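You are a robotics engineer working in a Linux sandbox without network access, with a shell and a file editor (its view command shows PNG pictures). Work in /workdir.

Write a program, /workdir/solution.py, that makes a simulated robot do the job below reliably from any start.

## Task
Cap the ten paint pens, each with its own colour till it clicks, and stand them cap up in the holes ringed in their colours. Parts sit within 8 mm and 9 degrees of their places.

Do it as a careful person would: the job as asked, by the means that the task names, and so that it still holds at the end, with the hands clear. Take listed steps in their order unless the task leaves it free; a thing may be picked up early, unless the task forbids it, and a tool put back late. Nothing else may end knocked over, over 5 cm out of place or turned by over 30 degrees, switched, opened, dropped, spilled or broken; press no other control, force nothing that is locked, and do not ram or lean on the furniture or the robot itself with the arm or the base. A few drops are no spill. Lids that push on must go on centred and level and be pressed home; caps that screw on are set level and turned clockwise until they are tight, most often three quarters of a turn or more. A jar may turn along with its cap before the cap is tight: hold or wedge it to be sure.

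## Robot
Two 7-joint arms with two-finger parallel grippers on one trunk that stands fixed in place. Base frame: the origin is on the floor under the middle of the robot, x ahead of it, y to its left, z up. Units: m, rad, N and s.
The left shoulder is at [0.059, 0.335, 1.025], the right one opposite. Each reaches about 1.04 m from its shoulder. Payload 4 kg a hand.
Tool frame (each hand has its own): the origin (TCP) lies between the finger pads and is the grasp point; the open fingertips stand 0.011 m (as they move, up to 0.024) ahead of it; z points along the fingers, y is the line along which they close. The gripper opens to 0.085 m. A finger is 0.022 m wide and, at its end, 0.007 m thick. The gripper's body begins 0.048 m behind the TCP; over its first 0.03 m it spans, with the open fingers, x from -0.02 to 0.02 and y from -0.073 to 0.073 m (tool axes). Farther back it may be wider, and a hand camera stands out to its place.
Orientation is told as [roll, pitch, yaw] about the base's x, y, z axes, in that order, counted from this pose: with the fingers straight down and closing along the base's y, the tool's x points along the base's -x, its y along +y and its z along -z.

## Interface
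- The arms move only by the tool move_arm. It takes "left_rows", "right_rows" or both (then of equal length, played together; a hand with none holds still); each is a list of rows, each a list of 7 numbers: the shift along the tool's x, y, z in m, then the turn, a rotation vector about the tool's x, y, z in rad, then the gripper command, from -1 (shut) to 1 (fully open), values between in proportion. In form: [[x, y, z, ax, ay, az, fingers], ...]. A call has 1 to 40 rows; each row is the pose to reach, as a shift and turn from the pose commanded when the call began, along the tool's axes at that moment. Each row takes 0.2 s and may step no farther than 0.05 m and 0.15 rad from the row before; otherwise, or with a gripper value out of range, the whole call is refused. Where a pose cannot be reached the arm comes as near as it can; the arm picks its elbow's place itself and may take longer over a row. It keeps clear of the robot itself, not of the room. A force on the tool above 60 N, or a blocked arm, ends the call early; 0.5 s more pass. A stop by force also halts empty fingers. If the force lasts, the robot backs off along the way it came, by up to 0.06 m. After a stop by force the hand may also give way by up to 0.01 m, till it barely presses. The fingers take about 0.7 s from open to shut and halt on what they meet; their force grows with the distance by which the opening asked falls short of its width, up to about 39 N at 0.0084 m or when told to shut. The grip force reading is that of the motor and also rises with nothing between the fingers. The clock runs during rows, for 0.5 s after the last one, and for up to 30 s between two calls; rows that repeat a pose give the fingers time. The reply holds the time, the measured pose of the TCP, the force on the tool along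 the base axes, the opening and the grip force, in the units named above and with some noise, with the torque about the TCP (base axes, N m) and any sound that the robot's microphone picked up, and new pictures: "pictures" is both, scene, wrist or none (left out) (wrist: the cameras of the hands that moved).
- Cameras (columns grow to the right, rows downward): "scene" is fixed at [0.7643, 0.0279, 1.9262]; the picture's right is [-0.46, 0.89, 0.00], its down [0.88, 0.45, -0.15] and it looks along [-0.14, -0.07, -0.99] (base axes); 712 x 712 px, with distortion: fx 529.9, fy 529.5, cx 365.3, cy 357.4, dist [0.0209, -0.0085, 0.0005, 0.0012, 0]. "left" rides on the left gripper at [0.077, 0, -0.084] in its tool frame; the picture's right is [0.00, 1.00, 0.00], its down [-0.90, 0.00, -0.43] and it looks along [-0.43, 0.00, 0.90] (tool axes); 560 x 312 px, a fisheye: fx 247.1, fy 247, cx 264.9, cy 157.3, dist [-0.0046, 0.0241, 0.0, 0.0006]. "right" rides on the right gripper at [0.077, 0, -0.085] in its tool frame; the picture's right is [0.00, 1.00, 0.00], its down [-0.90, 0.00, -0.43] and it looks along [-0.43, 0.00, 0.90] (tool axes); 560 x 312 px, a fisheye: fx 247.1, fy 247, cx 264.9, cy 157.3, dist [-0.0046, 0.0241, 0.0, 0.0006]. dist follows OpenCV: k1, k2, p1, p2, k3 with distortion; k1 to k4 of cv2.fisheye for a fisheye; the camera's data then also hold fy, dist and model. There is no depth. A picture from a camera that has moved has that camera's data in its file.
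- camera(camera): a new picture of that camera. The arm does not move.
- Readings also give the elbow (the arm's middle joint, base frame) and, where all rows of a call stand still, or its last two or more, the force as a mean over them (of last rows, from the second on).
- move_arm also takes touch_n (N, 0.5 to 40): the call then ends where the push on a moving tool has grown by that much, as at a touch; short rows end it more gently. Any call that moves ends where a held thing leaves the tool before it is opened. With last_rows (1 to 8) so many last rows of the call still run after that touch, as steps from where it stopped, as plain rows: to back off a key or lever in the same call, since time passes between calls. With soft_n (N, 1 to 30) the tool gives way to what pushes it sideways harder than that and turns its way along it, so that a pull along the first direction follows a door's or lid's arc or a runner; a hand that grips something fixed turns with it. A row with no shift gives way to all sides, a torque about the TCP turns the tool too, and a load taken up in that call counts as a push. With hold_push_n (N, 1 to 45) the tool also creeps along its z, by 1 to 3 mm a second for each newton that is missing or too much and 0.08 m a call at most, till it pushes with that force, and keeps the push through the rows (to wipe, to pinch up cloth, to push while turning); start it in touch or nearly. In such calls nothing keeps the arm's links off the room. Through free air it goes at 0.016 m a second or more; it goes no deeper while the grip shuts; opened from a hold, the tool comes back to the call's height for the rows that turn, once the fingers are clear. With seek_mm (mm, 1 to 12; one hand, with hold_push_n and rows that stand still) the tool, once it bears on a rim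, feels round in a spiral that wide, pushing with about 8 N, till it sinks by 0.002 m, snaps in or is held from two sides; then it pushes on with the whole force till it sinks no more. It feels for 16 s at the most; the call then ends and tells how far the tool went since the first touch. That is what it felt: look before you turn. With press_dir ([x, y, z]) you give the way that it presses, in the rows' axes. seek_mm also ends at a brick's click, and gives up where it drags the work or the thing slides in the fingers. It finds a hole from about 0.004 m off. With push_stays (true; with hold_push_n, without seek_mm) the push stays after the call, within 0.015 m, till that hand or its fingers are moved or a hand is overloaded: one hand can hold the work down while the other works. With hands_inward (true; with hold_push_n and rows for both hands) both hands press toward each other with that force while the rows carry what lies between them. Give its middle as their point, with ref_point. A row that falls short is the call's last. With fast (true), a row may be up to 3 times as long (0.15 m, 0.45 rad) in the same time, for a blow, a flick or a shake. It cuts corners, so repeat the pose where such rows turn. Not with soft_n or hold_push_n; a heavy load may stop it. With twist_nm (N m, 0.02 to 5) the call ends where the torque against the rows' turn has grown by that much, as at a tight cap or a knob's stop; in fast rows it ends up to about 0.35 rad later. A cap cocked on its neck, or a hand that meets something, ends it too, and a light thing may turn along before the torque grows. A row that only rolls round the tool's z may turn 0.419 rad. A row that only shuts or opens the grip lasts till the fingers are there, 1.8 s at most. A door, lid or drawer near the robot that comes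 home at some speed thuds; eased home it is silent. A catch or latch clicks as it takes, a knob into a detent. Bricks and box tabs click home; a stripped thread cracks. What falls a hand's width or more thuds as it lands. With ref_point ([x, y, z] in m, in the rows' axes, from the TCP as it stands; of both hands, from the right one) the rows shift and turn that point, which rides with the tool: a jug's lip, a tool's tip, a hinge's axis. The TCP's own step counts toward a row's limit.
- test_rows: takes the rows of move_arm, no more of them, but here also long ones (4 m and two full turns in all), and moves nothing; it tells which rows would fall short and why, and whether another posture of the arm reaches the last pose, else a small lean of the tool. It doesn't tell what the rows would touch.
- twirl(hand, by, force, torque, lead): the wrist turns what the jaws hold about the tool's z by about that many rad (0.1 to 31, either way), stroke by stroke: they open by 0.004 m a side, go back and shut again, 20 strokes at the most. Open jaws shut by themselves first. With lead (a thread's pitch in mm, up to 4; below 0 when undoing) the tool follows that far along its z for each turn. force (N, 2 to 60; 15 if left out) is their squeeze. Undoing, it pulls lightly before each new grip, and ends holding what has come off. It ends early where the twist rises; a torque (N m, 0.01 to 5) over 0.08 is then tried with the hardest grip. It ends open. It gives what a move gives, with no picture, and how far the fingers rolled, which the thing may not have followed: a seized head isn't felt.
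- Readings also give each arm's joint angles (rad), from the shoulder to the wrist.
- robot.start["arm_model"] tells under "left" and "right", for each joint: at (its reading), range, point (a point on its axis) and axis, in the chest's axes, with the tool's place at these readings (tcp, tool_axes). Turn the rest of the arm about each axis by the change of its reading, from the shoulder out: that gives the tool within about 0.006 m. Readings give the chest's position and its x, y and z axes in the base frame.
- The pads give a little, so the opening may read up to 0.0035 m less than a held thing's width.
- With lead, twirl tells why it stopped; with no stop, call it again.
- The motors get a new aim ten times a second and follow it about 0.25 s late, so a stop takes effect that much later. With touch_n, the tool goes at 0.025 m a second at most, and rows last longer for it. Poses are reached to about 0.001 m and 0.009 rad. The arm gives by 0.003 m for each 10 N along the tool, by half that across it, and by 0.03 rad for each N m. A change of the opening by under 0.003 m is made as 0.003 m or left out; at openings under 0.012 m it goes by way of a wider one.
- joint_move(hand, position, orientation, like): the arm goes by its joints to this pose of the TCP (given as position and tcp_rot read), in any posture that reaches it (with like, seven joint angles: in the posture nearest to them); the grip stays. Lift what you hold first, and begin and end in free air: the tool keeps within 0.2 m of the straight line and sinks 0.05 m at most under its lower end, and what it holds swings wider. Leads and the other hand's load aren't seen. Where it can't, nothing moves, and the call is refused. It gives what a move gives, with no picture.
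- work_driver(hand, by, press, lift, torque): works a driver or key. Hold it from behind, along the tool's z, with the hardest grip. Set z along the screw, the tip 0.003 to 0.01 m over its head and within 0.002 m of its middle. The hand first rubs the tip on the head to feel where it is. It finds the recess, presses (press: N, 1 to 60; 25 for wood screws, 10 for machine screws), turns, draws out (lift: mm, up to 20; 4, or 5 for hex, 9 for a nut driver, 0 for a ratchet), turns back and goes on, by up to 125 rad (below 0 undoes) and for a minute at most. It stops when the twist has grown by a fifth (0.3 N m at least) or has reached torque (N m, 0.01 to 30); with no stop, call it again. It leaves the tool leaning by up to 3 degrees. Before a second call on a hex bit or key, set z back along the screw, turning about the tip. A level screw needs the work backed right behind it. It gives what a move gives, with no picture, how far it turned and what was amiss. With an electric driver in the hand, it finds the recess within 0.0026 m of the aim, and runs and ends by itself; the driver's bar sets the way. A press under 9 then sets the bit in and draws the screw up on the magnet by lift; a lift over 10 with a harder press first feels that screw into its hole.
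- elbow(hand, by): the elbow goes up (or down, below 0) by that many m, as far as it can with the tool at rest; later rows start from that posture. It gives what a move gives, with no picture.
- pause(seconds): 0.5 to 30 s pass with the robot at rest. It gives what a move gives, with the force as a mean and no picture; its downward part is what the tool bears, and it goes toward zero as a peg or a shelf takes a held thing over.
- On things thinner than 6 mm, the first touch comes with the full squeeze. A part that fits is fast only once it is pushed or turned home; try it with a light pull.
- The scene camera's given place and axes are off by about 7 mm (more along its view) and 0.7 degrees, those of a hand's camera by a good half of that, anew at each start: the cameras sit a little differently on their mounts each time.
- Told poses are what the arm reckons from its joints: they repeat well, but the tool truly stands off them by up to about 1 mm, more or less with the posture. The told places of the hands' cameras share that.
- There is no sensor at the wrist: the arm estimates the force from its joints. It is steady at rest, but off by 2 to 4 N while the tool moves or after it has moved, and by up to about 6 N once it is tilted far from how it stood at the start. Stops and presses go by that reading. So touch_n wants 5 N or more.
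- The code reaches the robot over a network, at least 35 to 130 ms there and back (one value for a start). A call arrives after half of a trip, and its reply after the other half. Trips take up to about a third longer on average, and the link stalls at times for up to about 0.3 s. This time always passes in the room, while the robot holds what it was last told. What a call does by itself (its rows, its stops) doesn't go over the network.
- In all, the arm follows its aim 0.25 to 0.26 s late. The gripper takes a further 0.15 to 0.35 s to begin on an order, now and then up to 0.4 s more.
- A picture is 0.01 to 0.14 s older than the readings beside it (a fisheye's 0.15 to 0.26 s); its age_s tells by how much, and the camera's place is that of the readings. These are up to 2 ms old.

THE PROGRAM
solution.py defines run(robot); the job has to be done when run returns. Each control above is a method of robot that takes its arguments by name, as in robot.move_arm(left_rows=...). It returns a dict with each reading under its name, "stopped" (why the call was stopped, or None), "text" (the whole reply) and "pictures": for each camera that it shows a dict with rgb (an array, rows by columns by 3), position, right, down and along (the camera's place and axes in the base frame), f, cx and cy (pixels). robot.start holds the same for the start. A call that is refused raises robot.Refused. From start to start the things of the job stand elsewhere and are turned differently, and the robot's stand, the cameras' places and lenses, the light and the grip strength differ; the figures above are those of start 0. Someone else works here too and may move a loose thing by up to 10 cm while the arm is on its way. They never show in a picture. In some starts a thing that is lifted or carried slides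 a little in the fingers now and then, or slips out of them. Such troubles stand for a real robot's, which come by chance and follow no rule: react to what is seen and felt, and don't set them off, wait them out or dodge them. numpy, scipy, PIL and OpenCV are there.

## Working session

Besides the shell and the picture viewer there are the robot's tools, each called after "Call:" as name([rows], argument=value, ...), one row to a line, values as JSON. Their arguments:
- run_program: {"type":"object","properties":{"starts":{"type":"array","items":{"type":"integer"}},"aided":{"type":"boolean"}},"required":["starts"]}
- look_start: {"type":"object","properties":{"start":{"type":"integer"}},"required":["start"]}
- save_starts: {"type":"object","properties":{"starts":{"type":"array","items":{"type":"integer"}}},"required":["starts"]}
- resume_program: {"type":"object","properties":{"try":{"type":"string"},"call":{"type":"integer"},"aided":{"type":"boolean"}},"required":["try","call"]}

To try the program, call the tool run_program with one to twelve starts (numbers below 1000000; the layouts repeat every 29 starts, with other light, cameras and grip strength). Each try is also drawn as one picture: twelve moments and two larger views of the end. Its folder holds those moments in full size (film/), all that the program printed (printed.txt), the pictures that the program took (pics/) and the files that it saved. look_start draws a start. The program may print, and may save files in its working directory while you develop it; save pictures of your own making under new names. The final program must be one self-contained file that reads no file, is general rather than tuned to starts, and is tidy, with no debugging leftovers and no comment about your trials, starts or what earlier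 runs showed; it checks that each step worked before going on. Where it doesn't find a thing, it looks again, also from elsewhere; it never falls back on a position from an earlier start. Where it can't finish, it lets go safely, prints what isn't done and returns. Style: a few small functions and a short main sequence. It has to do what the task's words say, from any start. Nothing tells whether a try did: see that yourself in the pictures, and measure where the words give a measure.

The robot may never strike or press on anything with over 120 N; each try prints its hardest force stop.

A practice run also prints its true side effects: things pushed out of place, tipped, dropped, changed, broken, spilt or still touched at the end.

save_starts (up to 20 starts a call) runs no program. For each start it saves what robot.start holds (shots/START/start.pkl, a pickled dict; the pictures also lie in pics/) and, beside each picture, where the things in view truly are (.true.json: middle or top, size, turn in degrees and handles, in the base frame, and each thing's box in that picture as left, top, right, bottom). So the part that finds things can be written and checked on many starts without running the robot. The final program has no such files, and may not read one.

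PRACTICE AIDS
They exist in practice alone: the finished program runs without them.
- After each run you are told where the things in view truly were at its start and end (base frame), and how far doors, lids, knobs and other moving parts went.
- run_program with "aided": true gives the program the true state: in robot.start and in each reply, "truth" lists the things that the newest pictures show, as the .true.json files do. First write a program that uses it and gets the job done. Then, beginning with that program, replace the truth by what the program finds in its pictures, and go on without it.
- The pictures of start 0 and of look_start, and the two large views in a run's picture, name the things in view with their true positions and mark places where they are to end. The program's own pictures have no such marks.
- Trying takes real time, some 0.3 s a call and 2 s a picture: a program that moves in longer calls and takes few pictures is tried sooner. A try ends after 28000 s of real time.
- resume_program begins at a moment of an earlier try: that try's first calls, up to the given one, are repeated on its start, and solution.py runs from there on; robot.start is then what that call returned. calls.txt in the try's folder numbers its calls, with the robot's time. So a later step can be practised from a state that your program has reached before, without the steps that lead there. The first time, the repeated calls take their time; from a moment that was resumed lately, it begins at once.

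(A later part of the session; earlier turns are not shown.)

View /workdir/v/a.png

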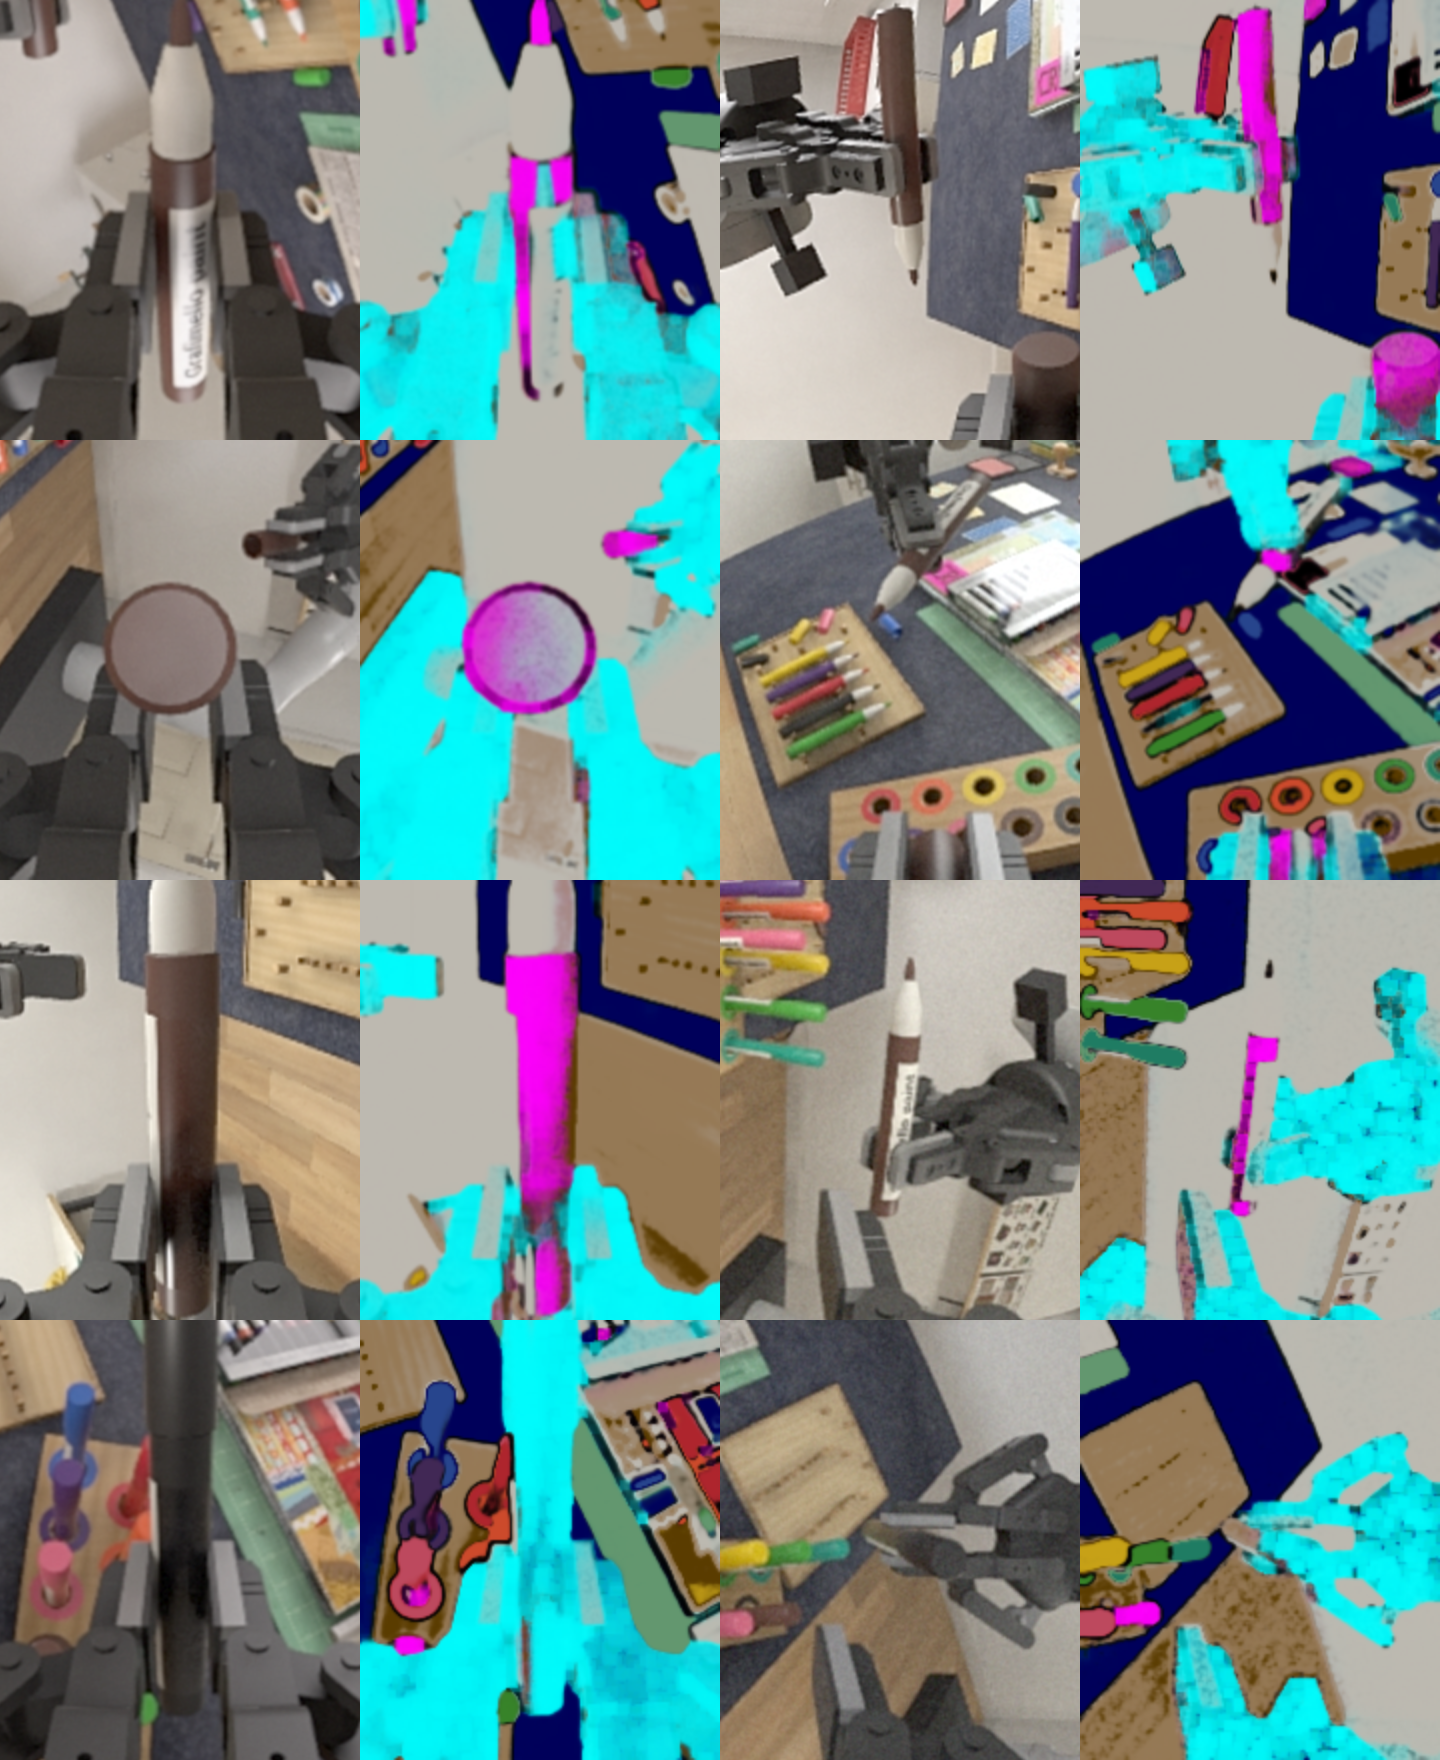

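```bash
cd /workdir && wc -l src/*.py && cat src/a_geo.py src/b_see.py
```

```text
  133 src/a_geo.py
  191 src/b_see.py
  187 src/c_hand.py
  156 src/d_table.py
  178 src/e_plan.py
  268 src/f_job.py
   24 src/g_run.py
 1137 total
"""Caps ten paint pens and stands each in the hole ringed in its colour.

A pose is a 4x4 matrix in the base frame. A pen's x axis points to its nib, a cap's to its closed end.
"""
import copy
import itertools
from dataclasses import dataclass, replace

import cv2
import numpy as np
from numpy.linalg import inv, norm
from scipy.optimize import least_squares
from scipy.spatial.transform import Rotation

TABLE_Z, TRAY_FLOOR, RACK_HEIGHT, STAND_HEIGHT, HOLE_DEPTH = 0.760, 0.006, 0.021, 0.042, 0.032
PEN_R, PEN_HALF, CAP_R, CAP_HALF, CAP_SEAT = 0.0075, 0.064, 0.0085, 0.020, 0.0507
TRAY_HALF, STAND_HALF = np.array([0.090, 0.130]), np.array([0.128, 0.047])
PEGS = [(-0.064, 0.068), (0, 0.068), (0.064, 0.068), (-0.032, 0.1035), (0.032, 0.1035)]
UPPER_ARM, FOREARM, WRIST = 0.421, 0.314, 0.310
CAMERA = np.array([0.077, 0, -0.084])
SAFE_Z = 1.05

PAINTS = {'red': (175, 38, 46), 'orange': (205, 75, 44), 'yellow': (200, 162, 24), 'green': (56, 132, 42),
          'teal': (32, 125, 100), 'blue': (40, 70, 142), 'purple': (66, 41, 86), 'pink': (190, 74, 95),
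          'brown': (76, 49, 41), 'black': (40, 40, 40)}
GROUNDS = {'cloth': (46, 48, 57), 'wood': (150, 122, 86), 'pale wood': (160, 140, 115), 'dark wood': (75, 55, 34),
           'mat': (100, 152, 112), 'white': (190, 185, 176)}
HOLES = {colour: np.array([0.046 * (i % 5) - (0.0805 if i < 5 else 0.1035), 0.023 if i < 5 else -0.023, 0])
         for i, colour in enumerate(PAINTS)}

rng = np.random.default_rng(0)


# ---------------------------------------------------------------- geometry

def place(shift=(0, 0, 0), turn=(0, 0, 0)):
    """Poses (one or many) from shifts and rotation vectors."""
    shift, turn = np.broadcast_arrays(np.asarray(shift, float), np.asarray(turn, float))
    pose = np.tile(np.eye(4), shift.shape[:-1] + (1, 1))
    pose[..., :3, :3], pose[..., :3, 3] = Rotation.from_rotvec(turn.copy()).as_matrix(), shift
    return pose


def shift(x=0.0, y=0.0, z=0.0):
    return place(np.stack(np.broadcast_arrays(x, y, z), -1))


def turn(axis, degrees):
    return place(turn=np.radians(degrees)[..., None] * np.eye(3)['xyz'.index(axis)])


def steps(pose):
    """The shift and rotation vector of poses, side by side."""
    return np.concatenate([pose[..., :3, 3], Rotation.from_matrix(pose[..., :3, :3]).as_rotvec()], -1)


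def apply(pose, points):
    return points @ np.swapaxes(pose[..., :3, :3], -1, -2) + pose[..., None, :3, 3]


def unit(v):
    return v / (norm(v, axis=-1, keepdims=True) + 1e-12)


def corners(low, high):
    return np.array(list(itertools.product(*zip(low, high))))


def rod(*rings):
    """Points round a body on the x axis, given as (x, radius) pairs."""
    angle = np.linspace(0, 2 * np.pi, 24, endpoint=False)
    return np.vstack([np.c_[np.full(24, x), r * np.cos(angle), r * np.sin(angle)] for x, r in rings])


def beads(start, end, radius):
    """A row of balls (x, y, z, radius) from start to end."""
    count = int(norm(np.subtract(end, start)) / max(0.6 * radius, 0.003)) + 2
    return np.c_[np.linspace(start, end, count), np.full(count, radius)]


def border(half, z, radius):
    x, y = half - radius
    loop = [(x, y, z), (x, -y, z), (-x, -y, z), (-x, y, z), (x, y, z)]
    return np.vstack([beads(a, b, radius) for a, b in zip(loop, loop[1:])])


@dataclass(eq=False)
class Thing:
    kind: str
    colour: str = ''
    pose: np.ndarray = None
    misses: tuple = ()

    def __str__(self):
        return ' '.join(filter(None, ('the', self.colour, self.kind)))

    def parts(self):
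        """Convex pieces of the thing: the colours that each shows, and points that span it."""
        paint, white = (self.colour,), ('white',)
        barrel, cap = rod((-PEN_HALF, PEN_R), (0.032, PEN_R)), rod((-CAP_HALF, CAP_R), (CAP_HALF, CAP_R))
        if self.kind == 'cap':
            return [(paint, cap)]
        if self.kind == 'pen':
            return [(paint, barrel), (paint + white, barrel), (white, rod((0.032, 0.0066), (0.044, 0.0066), (0.055, 0.003))),
                    (paint, rod((0.055, 0.0025), (PEN_HALF, 0.001)))]
        if self.kind == 'capped pen':
            return [(paint, barrel), (paint + white, barrel), (paint, cap + (CAP_SEAT, 0, 0))]
        if self.kind == 'tray':
            return [(('wood', 'pale wood', 'dark wood'), corners((*-TRAY_HALF, 0), (*TRAY_HALF, 0.0095)))]
        return [((colour,), rod((0, 0.0183))[:, ::-1] + at) for colour, at in HOLES.items()]

    def pieces(self):
        """Convex pieces that cover the thing where it is."""
        if self.kind == 'stand':
            return [apply(self.pose, corners((*-STAND_HALF, -STAND_HEIGHT), (*STAND_HALF, 0)))]
        return [apply(self.pose, points) for _, points in self.parts()]

    def balls(self):
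        """Balls that fill the thing where it is."""
        if self.kind == 'cap':
            balls = beads((-0.0135, 0, 0), (0.0135, 0, 0), CAP_R)
        elif self.kind == 'tray':
            outward = np.sign(self.pose[1, 3])
            pegs = [beads((x, y * outward, 0.008), (x, y * outward, 0.0175), 0.0045) for x, y in PEGS]
            racks = [beads((x, -0.12 * outward, 0.016), (x, 0.038 * outward, 0.016), 0.003) for x in (-0.051, 0.019)]
            balls = np.vstack([border(TRAY_HALF, 0.008, 0.002), *pegs, *racks])
        elif self.kind == 'stand':
            balls = np.vstack([border(STAND_HALF + 0.002, -0.007, 0.009), border(STAND_HALF + 0.002, -0.024, 0.009),
                               border(STAND_HALF, -0.021, 0.021), border(STAND_HALF - 0.015, -0.021, 0.021)])
        else:
            balls = beads((-0.058, 0, 0), (0.054 if self.kind == 'pen' else 0.065, 0, 0), PEN_R)
        return np.c_[apply(self.pose, balls[:, :3]), balls[:, 3]]


# ---------------------------------------------------------------- seeing

def cloth_tint(tone):
    """How the tint of each pixel differs from the table cloth's, and whether it is about as dark."""
    tint = cv2.blur(tone, (5, 5)) - np.log(np.add(GROUNDS['cloth'], 12, dtype=np.float32))
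    shade = tint.mean(-1, keepdims=True)
    return tint - shade, np.abs(shade[..., 0]) < 0.55


def white_balance(rgb):
    """Gains that give the table cloth its usual tint."""
    tint, dark = cloth_tint(np.log(rgb.astype(np.float32) + 12))
    cast = np.zeros(3)
    for reach in (0.10, 0.065, 0.04, 0.04):
        near = tint[dark & (norm(tint - cast, axis=-1) < reach)]
        cast = near.mean(0) if len(near) else cast
    return np.exp(-1.25 * cast).astype(np.float32)


def even_light(tone):
    """Takes out the slow drift of tint across a picture, as the cloth shows it."""
    tint, dark = cloth_tint(tone)
    cast = 0
    for reach in (0.07, 0.04):
        cloth = (dark & (norm(tint - cast, axis=-1) < reach)).astype(np.float32)
        cast = cv2.blur(tint * cloth[..., None], (71, 71)) / (cv2.blur(cloth, (71, 71))[..., None] + 0.02)
    return tone - cast


def colour_shares(tone):
    """For each known colour, how likely each pixel is to show it, allowing for shade, gloss and grain."""
    odds = {}
    for name, rgb in {**PAINTS, **GROUNDS}.items():
        gloss = 8 if name in PAINTS else 0
        mean = np.add(rgb, 12.0 + gloss)
        shade, shine = 0.33 * np.array(rgb) / mean, (3 + 1.5 * gloss) / mean
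        spread = np.outer(shade, shade) + np.outer(shine, shine) + np.diag((1.5 / mean) ** 2 + 0.028 ** 2)
        whiten = np.linalg.cholesky(inv(spread)).astype(np.float32)
        miss = (((tone - np.log(mean).astype(np.float32)) @ whiten) ** 2).sum(-1)
        odds[name] = np.linalg.det(whiten) * (1 if name in PAINTS else 2) * (1 + miss / 8) ** -5.5
    total = sum(odds.values()) + 0.15
    shares = {name: (value / total).astype(np.float32) for name, value in odds.items()}
    for name in ('black', 'brown'):  # the blurred edges between wood and cloth look like these
        shares[name] = cv2.morphologyEx(shares[name], cv2.MORPH_OPEN, np.ones((5, 5)))
    return shares


def outline(points, eye, spacing):
    """Evenly spaced points on a convex piece's outline as seen from eye, with their outward normals."""
    middle = points.mean(0)
    ahead = unit(middle - eye)
    across = np.linalg.svd(ahead[None])[2][1:]
    flat = (points - eye) @ across.T / ((points - eye) @ ahead)[:, None] * norm(middle - eye)
    hull = cv2.convexHull(flat.astype(np.float32) * 1000, returnPoints=False)[:, 0]
    hull = np.r_[hull, hull[0]]
    way = np.r_[0, np.cumsum(norm(np.diff(flat[hull], axis=0), axis=1))]
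    stops = np.linspace(0, way[-1], int(np.clip(way[-1] / spacing, 10, 90)), endpoint=False)
    edge = np.column_stack([np.interp(stops, way, axis) for axis in points[hull].T])
    normal = unit(np.cross(np.roll(edge, -1, 0) - np.roll(edge, 1, 0), edge - eye))
    return edge, normal * np.sign((normal * (edge - middle)).sum())


class View:
    """One picture from a hand's fisheye camera. depth tells how far one can see at each pixel, given the blockers."""

    def __init__(self, picture, hand, blockers=()):
        self.picture, self.hand = picture, hand
        self.told = place(picture['position'])
        self.told[:3, :3] = np.column_stack([picture[axis] for axis in ('right', 'down', 'along')])
        self.rgb = cv2.GaussianBlur(picture['rgb'].astype(np.float32), (0, 0), 0.6) * hand.gain
        self.shares = colour_shares(even_light(np.log(self.rgb + 12)))
        rows, columns = np.indices(self.rgb.shape[:2])
        self.depth = np.float32(9) * (np.hypot(columns - picture['cx'], rows - picture['cy']) < 1.1 * picture['f'])
        for points in blockers:
            covered = self.cover([points])
            self.depth[covered] = self.depth[covered].clip(max=self.distance(points.mean(0)) - 0.015)

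    @property
    def pose(self):
        return self.told @ self.hand.mount

    def pixels(self, points, pose=None):
        pic = self.picture
        local = apply(inv(self.pose if pose is None else pose), points)
        off_axis = norm(local[..., :2], axis=-1) + 1e-9
        angle = np.arctan2(off_axis, local[..., 2])
        bent = angle * np.polyval([*pic['dist'][::-1], 1], angle ** 2)
        return local[..., :2] * (bent / off_axis)[..., None] * (pic['f'], pic['fy']) + (pic['cx'], pic['cy'])

    def distance(self, points):
        return norm(points - self.pose[:3, 3], axis=-1)

    def sample(self, image, points, method=cv2.INTER_LINEAR):
        return cv2.remap(image, self.pixels(points).astype(np.float32), None, method)

    def shows(self, points):
        return self.sample(self.depth, points, cv2.INTER_NEAREST) > self.distance(points)

    def share(self, looks):
        return sum(self.shares[name] for name in looks)

    def cover(self, pieces, margin=0):
        """The pixels that convex pieces cover."""
        covered = np.zeros(self.depth.shape, np.uint8)
        for points in pieces:
            if apply(inv(self.pose), points)[:, 2].min() > 0.005:
                cv2.fillPoly(covered, [np.round(self.pixels(outline(points, self.pose[:3, 3], 0.002)[0])).astype(np.int32)], 1)
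        return cv2.dilate(covered, None, iterations=margin) > 0

    def without(self, pieces, margin=0):
        """The same view with the pixels left out that convex pieces cover."""
        view = copy.copy(self)
        view.depth = self.depth * ~self.cover(pieces, margin)
        return view


def maximise(merit, spread, rounds=10, count=100):
    """Cross-entropy search round zero; returns the best trial."""
    best, mean, scatter = np.zeros(len(spread)), np.zeros(len(spread)), np.eye(len(spread))
    for _ in range(rounds):
        trials = np.vstack([best, mean, rng.multivariate_normal(mean, scatter, count)])
        elite = trials[np.argsort(-merit(trials * spread))[:count // 7]]
        scatter = 0.2 * scatter + 0.4 * np.cov(elite.T) + 0.3 * (elite - mean).T @ (elite - mean) / len(elite)
        best, mean = elite[0], elite.mean(0)
    return best * spread


def fit(parts, guess, views, spread, stiffness=0.005):
    """Moves a thing from its guessed pose till its outlines meet the colour edges in the views.

    spread gives the expected error along and about the thing's axes. Returns the pose and the match, 0 to 1.
    """
    marks = []
    for view, (looks, points) in itertools.product(views, parts):
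        eye = inv(guess) @ view.pose[:, 3]
        edge, normal = outline(points, eye[:3], 0.003)
        pixel = normal * norm(edge - eye[:3], axis=1, keepdims=True) / view.picture['f']
        probes = edge + np.array([-3.0, -1.0, 1.0, 3.0])[:, None, None] * pixel
        seen = view.shows(apply(guess, probes)).all(0)
        if seen.any():
            layers = np.dstack([view.share(looks), np.sqrt(view.rgb)])
            marks.append((view, layers, probes[:, seen].reshape(-1, 3)))
    if sum(len(probes) for *_, probes in marks) < 40:
        return guess, 0.0

    def match(moves):
        poses = guess @ place(moves[:, :3], moves[:, 3:])
        found = np.concatenate([view.sample(layers, apply(poses, probes)).reshape(len(poses), 4, -1, 4)
                                for view, layers, probes in marks], 2)
        deep, inner, outer, far = np.moveaxis(found[..., 0], 1, 0)
        sharp = np.tanh(norm(found[:, 1, :, 1:] - found[:, 2, :, 1:], axis=-1) / 5)
        return (deep - far).mean(1), (0.6 * (deep - far) + 0.4 * (inner - outer) + sharp * (deep - far).clip(0)).mean(1)

    spread = np.asarray(spread, float) + 1e-9
    move = maximise(lambda m: match(m)[1] - stiffness * ((m / spread) ** 2).sum(1), spread)
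    return guess @ place(move[:3], move[3:]), match(move[None])[0][0]


def from_above(views, looks, xs, ys, height):
    """A map of how much a level plane shows these colours; the nearest views count most."""
    grid = np.stack(np.meshgrid(xs, ys, [height], indexing='ij'), -1)[:, :, 0]
    weights = [view.shows(grid) / view.distance(grid) ** 4 for view in views]
    return sum(w * view.sample(view.share(looks), grid) for view, w in zip(views, weights)) / (sum(weights) + 1)


def front_edge(views):
    """The x at which the table cloth begins."""
    xs = np.arange(0.34, 0.72, 0.003)
    cloth = from_above(views, ('cloth',), xs, np.arange(-0.55, 0.55, 0.005), TABLE_Z).mean(1)
    return xs[8 + np.convolve(cloth, np.repeat((1, -1), 8), 'valid').argmax()]


def scan(parts, views, height, low, high, yaws, count=3, cell=0.003):
    """The likeliest level poses of a thing at this height, with its middle between low and high."""
    shapes = [(looks, *outline(points, np.array([0, 0, 10.0]), 0.009)) for looks, points in parts]
    pad = int(max(norm(edge, axis=1).max() for _, edge, _ in shapes) / cell) + 4
    xs, ys = (np.arange(a - pad * cell, b + pad * cell, cell) for a, b in zip(low, high))
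    maps = {looks: from_above(views, looks, xs, ys, height) for looks in {looks for looks, _ in parts}}
    rows, columns = len(xs) - 2 * pad, len(ys) - 2 * pad
    scores = np.zeros((len(yaws), rows, columns), np.float32)
    for (score, yaw), (looks, edge, normal), sign in itertools.product(zip(scores, yaws), shapes, (1, -1)):
        for i, j, _ in np.round(apply(turn('z', yaw), edge - sign * 0.004 * normal) / cell).astype(int) + pad:
            score += sign * maps[looks][i:i + rows, j:j + columns]
    poses = []
    for _ in range(count):
        k, i, j = np.unravel_index(scores.argmax(), scores.shape)
        poses.append(shift(xs[i + pad], ys[j + pad], height) @ turn('z', yaws[k]))
        scores[:, max(i - pad // 2, 0):i + pad // 2, max(j - pad // 2, 0):j + pad // 2] = -np.inf
    return poses
```

```bash
cd /workdir && cat src/c_hand.py src/d_table.py
```

```text
# ---------------------------------------------------------------- the arms

class Setback(Exception):
    """A step did not work out; what is known of the things is up to date, so it can be tried anew."""


def fingertip(width):
    return 0.0245 - 0.0135 * (width / 0.085) ** 2


def hand_boxes(width, inner=None):
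    """Boxes (low, high) that make up the +y half of a hand; inner takes in what the pads sweep as they shut."""
    gap, tip = width / 2, fingertip(width)
    return np.array([[(-0.011, inner or gap, tip - 0.010), (0.011, gap + 0.007, tip)],
                     [(-0.011, inner or gap, tip - 0.042), (0.011, gap + 0.013, tip - 0.007)],
                     [(-0.018, gap, -0.048), (0.018, gap + 0.034, tip - 0.042)],
                     [(-0.020, -0.020, -0.100), (0.020, max(0.065, gap + 0.03), -0.045)],
                     [(-0.056, -0.020, -0.140), (0.040, 0.040, -0.080)],
                     [(0.040, -0.017, -0.125), (0.099, 0.018, -0.080)],
                     [(-0.080, -0.020, -0.330), (0.046, 0.046, -0.140)]])


def clearance(poses, boxes, balls):
    """For each tool pose, the least gap between the boxes, mirrored in y, and balls given as x, y, z, radius."""
    local = apply(inv(poses), balls[:, :3]).astype(np.float32)
    x, y, z = local[..., 0], np.abs(local[..., 1]), local[..., 2]
    least = np.full(len(poses), 1.0)
    for low, high in boxes.astype(np.float32):
        dx, dy, dz = (np.maximum(a - v, v - b) for a, b, v in zip(low, high, (x, y, z)))
        gaps = np.sqrt(dx.clip(0) ** 2 + dy.clip(0) ** 2 + dz.clip(0) ** 2) + np.maximum(np.maximum(dx, dy), dz).clip(max=0)
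        least = np.minimum(least, (gaps - balls[:, 3]).min(1, initial=1.0))
    return least


def box_corners(boxes):
    return [corners(*box) * (1, side, 1) for box in boxes for side in (1, -1)]


def over(value, limit, scale):
    return (np.maximum(value - limit, 0) / scale) ** 2


def aim(target, distance, heading=0, tilt=0, twist=0):
    """A tool pose that points at target, tilted from straight down toward heading, the camera on the far side."""
    return place(target) @ turn('z', heading) @ turn('y', -tilt) @ turn('x', 180) @ turn('z', twist) @ shift(z=-distance)


class Hand:
    """One arm with its gripper and camera. hold is the pose of its load in the tool frame."""

    def __init__(self, name, start):
        self.name, self.side = name, 1 if name == 'left' else -1
        self.shoulder = start['chest position'] + np.array(start['arm_model'][name]['point'][1]) @ start['chest axes']
        self.gain = white_balance(start['pictures'][name]['rgb'])
        self.mount, self.opening, self.load, self.hold = np.eye(4), 0.03, None, None
        self.read(start)

    def read(self, reply):
        self.pose = place(reply[self.name + '_position'], Rotation.from_euler('xyz', reply[self.name + '_tcp_rot']).as_rotvec())
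        self.pose = self.pose @ turn('y', 180)
        self.width, self.last_joint = reply[self.name + '_grip_width'], reply[self.name + '_joint angles'][6]
        if self.load:
            self.load.pose = self.pose @ self.hold

    def posture(self, poses):
        """The stretch from shoulder to wrist, the wrist's bend and about the last joint's angle."""
        x, z = poses[..., :3, 0], poses[..., :3, 2]
        wrist = poses[..., :3, 3] - WRIST * z - self.shoulder
        stretch, outward = norm(wrist, axis=-1), unit(wrist * (1, 1, 0))
        at_wrist = np.arccos(((stretch ** 2 + FOREARM ** 2 - UPPER_ARM ** 2) / (2 * stretch * FOREARM)).clip(-1, 1))
        slope = np.arcsin(wrist[..., 2] / stretch) - at_wrist
        ahead = (z * outward).sum(-1)
        bend = np.arccos((ahead * np.cos(slope) + z[..., 2] * np.sin(slope)).clip(-1, 1))
        level = outward - (ahead / (1.001 - z[..., 2]))[..., None] * (z - (0, 0, 1))
        roll = np.arctan2((np.cross(level, x) * z).sum(-1), (level * x).sum(-1)) - 0.8 * np.cross(outward, z)[..., 2]
        return stretch, bend, (roll * self.side + np.pi) % (2 * np.pi) - np.pi

    def strain(self, poses):
        """0 for easy poses, about 2 at the edge of the arm's range and far more beyond it."""
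        stretch, bend, roll = self.posture(poses)
        return (over(stretch, 0.66, 0.05) + over(stretch, 0.72, 0.003) + over(-stretch, -0.38, 0.05)
                + over(bend, 1.5, 0.3) + over(bend, 1.85, 0.03) + over(-bend, -0.35, 0.4)
                + over(np.abs(roll), 1.2, 1.2) + over(np.abs(roll), 2.6, 0.08))

    def raised(self, pose, height):
        """The pose lifted to a height, and drawn in where it would then be out of reach."""
        if height <= pose[2, 3]:
            return pose
        pose = shift(z=height - pose[2, 3]) @ pose
        wrist = pose[:3, 3] - WRIST * pose[:3, 2] - self.shoulder
        excess = norm(wrist[:2]) - np.sqrt(max(0.71 ** 2 - wrist[2] ** 2, 0))
        return place(-max(excess, 0) * unit(wrist * (1, 1, 0))) @ pose

    def legs(self, goals):
        """For each goal in turn, the poses a row apart that lead there, rolling the way the last joint can."""
        legs, last_joint = [], self.last_joint
        for start, goal in zip([self.pose, *goals], goals):
            change = inv(start) @ goal
            swing = unit(np.cross((0, 0, 1), change[:3, 2])) * np.arccos(change[2, 2].clip(-1, 1))
            twist = steps(place(turn=-swing) @ change)[5]
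            if abs(twist) + norm(swing) > 0.3:
                wanted = (self.posture(goal)[2] - last_joint) * self.side
                twist += 2 * np.pi * np.round((wanted - twist) / (2 * np.pi))
            last_joint += twist * self.side
            count = int(max(norm(change[:3, 3]) / 0.048, np.hypot(norm(swing), twist) / 0.145)) + 1
            part = np.arange(1, count + 1)[:, None] / count
            legs.append(start @ place(part * change[:3, 3], part * swing) @ place(turn=part * (0, 0, twist)))
        return legs

    def boxes(self):
        return hand_boxes(max(self.width, self.opening))

    def pieces(self):
        return [apply(self.pose, points) for points in box_corners(hand_boxes(self.width))]

    def balls(self, pose=np.eye(4), loaded=False):
        """Balls along the edges of the hand, and through its load if asked, were the hand at this pose."""
        edges = [np.linspace(points[k], points[k + 1], 5) for points in box_corners(self.boxes()) for k in (0, 2, 4, 6)]
        balls = np.c_[apply(pose, np.vstack(edges)), np.full(5 * len(edges), 0.001)]
        return np.vstack([balls, replace(self.load, pose=pose @ self.hold).balls()]) if loaded and self.load else balls


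def in_step(routes):
    """The poses of each hand, row by row, such that all hands begin each leg of their routes together."""
    legs = {hand: hand.legs(goals) for hand, goals in routes.items()}
    counts = np.max([[len(leg) for leg in way] for way in legs.values()], 0)
    return {hand: np.concatenate([leg[np.arange(count).clip(max=len(leg) - 1)] for leg, count in zip(way, counts)])
            for hand, way in legs.items()}


def crowding(routes):
    """0 where the hands and their loads keep well clear of each other along their routes."""
    paths = in_step(routes)
    return sum(over(-clearance(inv(paths[a]) @ paths[b], b.boxes(), a.balls(loaded=True)), -0.03, 0.01).sum()
               for a, b in itertools.permutations(paths))


class Rig:
    """Both arms; every move keeps the hands' readings up to date."""

    def __init__(self, robot):
        self.robot = robot
        self.hands = [Hand(name, robot.start) for name in ('left', 'right')]

    def other(self, hand):
        return self.hands[hand is self.hands[0]]

    def holder(self, thing):
        return next((hand for hand in self.hands if hand.load is thing), None)

    def move(self, routes, settle=0, **options):
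        """Moves each given hand through its list of poses, then rests for settle rows."""
        paths = in_step(routes)
        length, origins = max(map(len, paths.values())) + settle, {hand: hand.pose for hand in routes}
        for first in range(0, length, 40):
            rows = {}
            for hand, path in paths.items():
                poses = path[np.arange(first, min(first + 40, length)).clip(max=len(path) - 1)]
                fingers = np.full(len(poses), hand.opening / 0.0425 - 1)
                rows[hand.name + '_rows'] = np.c_[steps(inv(origins[hand]) @ poses), fingers].tolist()
                origins[hand] = poses[-1]
            try:
                reply = self.robot.move_arm(**rows, **options)
            except self.robot.Refused as refusal:
                raise Setback(f'a move was refused: {refusal}') from None
            for hand in self.hands:
                hand.read(reply)
            if reply['stopped']:
                break
        for hand in self.hands:
            if hand.load and hand.width < 0.009:
                lost, hand.load = hand.load, None
                lost.pose = None
                raise Setback(f'{lost} slipped from the {hand.name} hand')
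        return reply

    def fingers(self, hand, opening):
        hand.opening = opening
        self.move({hand: [hand.pose]})

    def pieces(self):
        return [piece for hand in self.hands for piece in hand.pieces()]

    def look(self, *hands):
        return [View(self.robot.camera(camera=hand.name)['pictures'][hand.name], hand, self.pieces()) for hand in hands]


# ---------------------------------------------------------------- the table

class Table:
    """What is known of the things. A thing's pose is None while it is lost."""

    def __init__(self, edge):
        self.edge = edge
        self.stand, self.trays = Thing('stand'), [Thing('tray'), Thing('tray')]
        self.pens = {colour: Thing('pen', colour) for colour in PAINTS}
        self.caps = {colour: Thing('cap', colour) for colour in PAINTS}
        self.stood = []

    def things(self, but=()):
        every = [self.stand, *self.trays, *self.pens.values(), *self.caps.values()]
        return [thing for thing in every if thing.pose is not None and thing not in but]

    def balls(self, but=()):
        return np.vstack([np.zeros((0, 4))] + [thing.balls() for thing in self.things(but)])

    def floor(self, point):
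        """The height of what lies under a point."""
        tops = [(tray, TRAY_HALF, TRAY_FLOOR) for tray in self.trays] + [(self.stand, STAND_HALF, STAND_HEIGHT)]
        return TABLE_Z + max([0] + [height for thing, half, height in tops if thing.pose is not None
                                    and (np.abs((inv(thing.pose) @ (*point[:3], 1))[:2]) < half).all()])

    def seat(self, colour):
        """The pose of a pen that stands in its hole."""
        return self.stand.pose @ place(HOLES[colour]) @ shift(z=PEN_HALF - HOLE_DEPTH) @ turn('y', -90)

    def strip(self, margin=0.0):
        """The low and high corner of the stretch of cloth along the table's front where the work lies."""
        return np.array([self.edge - min(margin, 0.005), -0.62 - margin]), np.array([self.edge + 0.29 + margin, 0.62 + margin])

    def guesses(self, thing, views, low, high):
        """Poses between low and high in which the thing may rest."""
        if thing.kind == 'stand':
            return scan(thing.parts(), views, TABLE_Z + STAND_HEIGHT, low, high, np.arange(0, 360, 4), 1)
        if thing.kind == 'tray':
            return scan(thing.parts(), views, TABLE_Z, low, high, np.arange(-40, 41, 4), 1)
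        is_cap, guesses = thing.kind == 'cap', []
        yaws = np.arange(0, 180, 15) if is_cap else np.arange(0, 360, 6)
        for pose in scan(thing.parts(), views, TABLE_Z + (0.013 if is_cap else 0.018), low, high, yaws, 4 if is_cap else 2):
            floor = self.floor(pose[:3, 3])
            pose, racked = shift(z=floor - pose[2, 3]) @ pose, not is_cap and floor == TABLE_Z + TRAY_FLOOR
            guesses.append(shift(z=RACK_HEIGHT - TRAY_FLOOR if racked else CAP_R) @ pose)
            if is_cap:
                guesses.append(pose @ shift(z=CAP_HALF) @ turn('y', -90))
        return guesses

    def unhidden(self, thing, views):
        """The views without what might be mistaken for the thing."""
        hiders = [self.pens[colour] for colour in self.stood]
        if thing.kind != 'stand':
            hiders += [self.stand, self.pens[thing.colour]] if thing.kind == 'cap' else [self.stand]
        pieces = [piece for other in hiders if other.pose is not None for piece in other.pieces()]
        return [view.without(pieces, 1) for view in views]

    def put(self, thing, pose):
        thing.pose = pose
        if thing is self.stand and pose is not None:
            for colour in self.stood:
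                self.pens[colour].pose = self.seat(colour)

    def lose(self, thing, reason):
        """Notes that a thing is not where it was thought to be."""
        thing.misses, thing.pose = (*thing.misses, thing.pose[:2, 3]), None
        return Setback(f'{thing} {reason}')

    def find(self, thing, views, low, high):
        """Looks for a thing between low and high; sets its pose, or None."""
        views = self.unhidden(thing, views)
        guesses = self.guesses(thing, views, low, high) + ([] if thing.pose is None else [thing.pose])
        pose, _ = max((slide(thing, guess, views, 0.004) for guess in guesses),
                      key=lambda found: found[1] - 0.2 * sum(norm(found[0][:2, 3] - miss) < 0.02 for miss in thing.misses))
        pose, match = slide(thing, pose, views, 0.0015)
        if thing.colour:
            propped = fit(thing.parts(), pose, views, (0.003, 0.003, 0.008, 0, 0.1, 0.03))
            if propped[1] > match + 0.1:
                pose, match = propped
        thing.match = match
        self.put(thing, pose if match > 0.45 else None)

    def recheck(self, thing, views):
        """Confirms and refines a thing's pose from close by."""
        views = self.unhidden(thing, views)
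        pose, match = slide(thing, slide(thing, thing.pose, views, 0.004)[0], views, 0.0015)
        thing.match = match
        if match < 0.35:
            raise self.lose(thing, 'is not where it was')
        self.put(thing, pose)

    def refresh(self, thing, views, but):
        """Brings a thing and its neighbours up to date."""
        for other in self.things(but=[thing, *but]):
            gap = norm(other.balls()[:, :3] - thing.pose[:3, 3], axis=1).min()
            if other.kind in ('cap', 'tray') and gap < 0.05:
                pose, match = slide(other, other.pose, views, 0.0015)
                other.pose = pose if match > 0.5 else other.pose
            elif other is self.stand and gap < 0.1:
                other.match = slide(other, other.pose, self.unhidden(other, views), 0.002)[1]
                if 0 < abs(other.match) < 0.15:
                    raise self.lose(other, 'has been moved')
        self.recheck(thing, views)

    def find_stand(self, views):
        self.find(self.stand, views, (self.edge + 0.04, -0.35), (self.edge + 0.32, 0.35))

    def find_all(self, views, but=(), margin=0.0):
        self.find_stand(views)
        for tray, side in zip(self.trays, (1, -1)):
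            self.find(tray, views, (self.edge + 0.04, 0.3 * side - 0.25), (self.edge + 0.27, 0.3 * side + 0.25))
        for thing in [*self.pens.values(), *self.caps.values()]:
            if thing not in but and thing.colour not in self.stood:
                self.find(thing, views, *self.strip(margin if thing.pose is None else 0))


def slide(thing, guess, views, error):
    """Fits a thing that rests on a level surface, where it can only shift and swivel."""
    up, size = np.abs(guess[2, :3]) > 0.7, {'cap': 0.03, 'stand': 0.2, 'tray': 0.2}.get(thing.kind, 0.1)
    return fit(thing.parts(), guess, views, np.r_[error * ~up, error / size * up * (0, 1, 1)], 0.002)


def ring_sightings(view, stand):
    """Where the view shows the middles of the stand's rings: pairs of a place on the stand and a pixel."""
    guess = scan(stand.parts(), [view], stand.pose[2, 3], stand.pose[:2, 3] - 0.03, stand.pose[:2, 3] + 0.03,
                 np.degrees(steps(stand.pose)[5]) + np.arange(-4, 5, 2), 1)[0]
    pose = fit(stand.parts(), guess, [view], (0.003, 0.003, 0.003, 0.01, 0.01, 0.02))[0]
    for (looks, points), hole in zip(stand.parts(), HOLES.values()):
        if view.shows(apply(pose, (points - hole) * 1.3 + hole)[None]).all():
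            ring, match = fit([(looks, points - hole)], pose @ place(hole), [view], (0.001, 0.001, 0, 0, 0, 0))
            if match > 0.5:
                yield hole, view.pixels(ring[None, :3, 3])[0]


def solve_mounts(hands, views, stand):
    """Corrects where the cameras sit on the hands, so that all views agree on the stand; tells whether they do."""
    sightings = [(view, *map(np.array, zip(*seen))) for view in views if (seen := list(ring_sightings(view, stand)))]
    if any(sum(len(holes) for view, holes, _ in sightings if view.hand is hand) < 12 for hand in hands):
        return False
    level = place((*stand.pose[:2, 3], TABLE_Z + STAND_HEIGHT), (0, 0, steps(stand.pose)[5]))
    expected = np.array([(1, 1, 0.001, 0.008, 0.008, 1)] + [(0.004,) * 3 + (0.007,) * 3] * 2).ravel()

    def misses(x):
        moved, *mounts = place(*np.split(x.reshape(3, 6), 2, axis=1))
        return np.concatenate([(view.pixels(apply(level @ moved, holes), view.told @ mounts[hands.index(view.hand)]) - pixels).ravel()
                               for view, holes, pixels in sightings] + [0.5 * x / expected])

    best = least_squares(misses, np.zeros(18), x_scale=0.01, loss='soft_l1', f_scale=0.5)
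    solve_mounts.last=best,sightings,level
    if best.fun[:-18].std() > 0.8:
        return False
    for hand, x in zip(hands, best.x.reshape(3, 6)[1:]):
        hand.mount = place(x[:3], x[3:])
    return True
```

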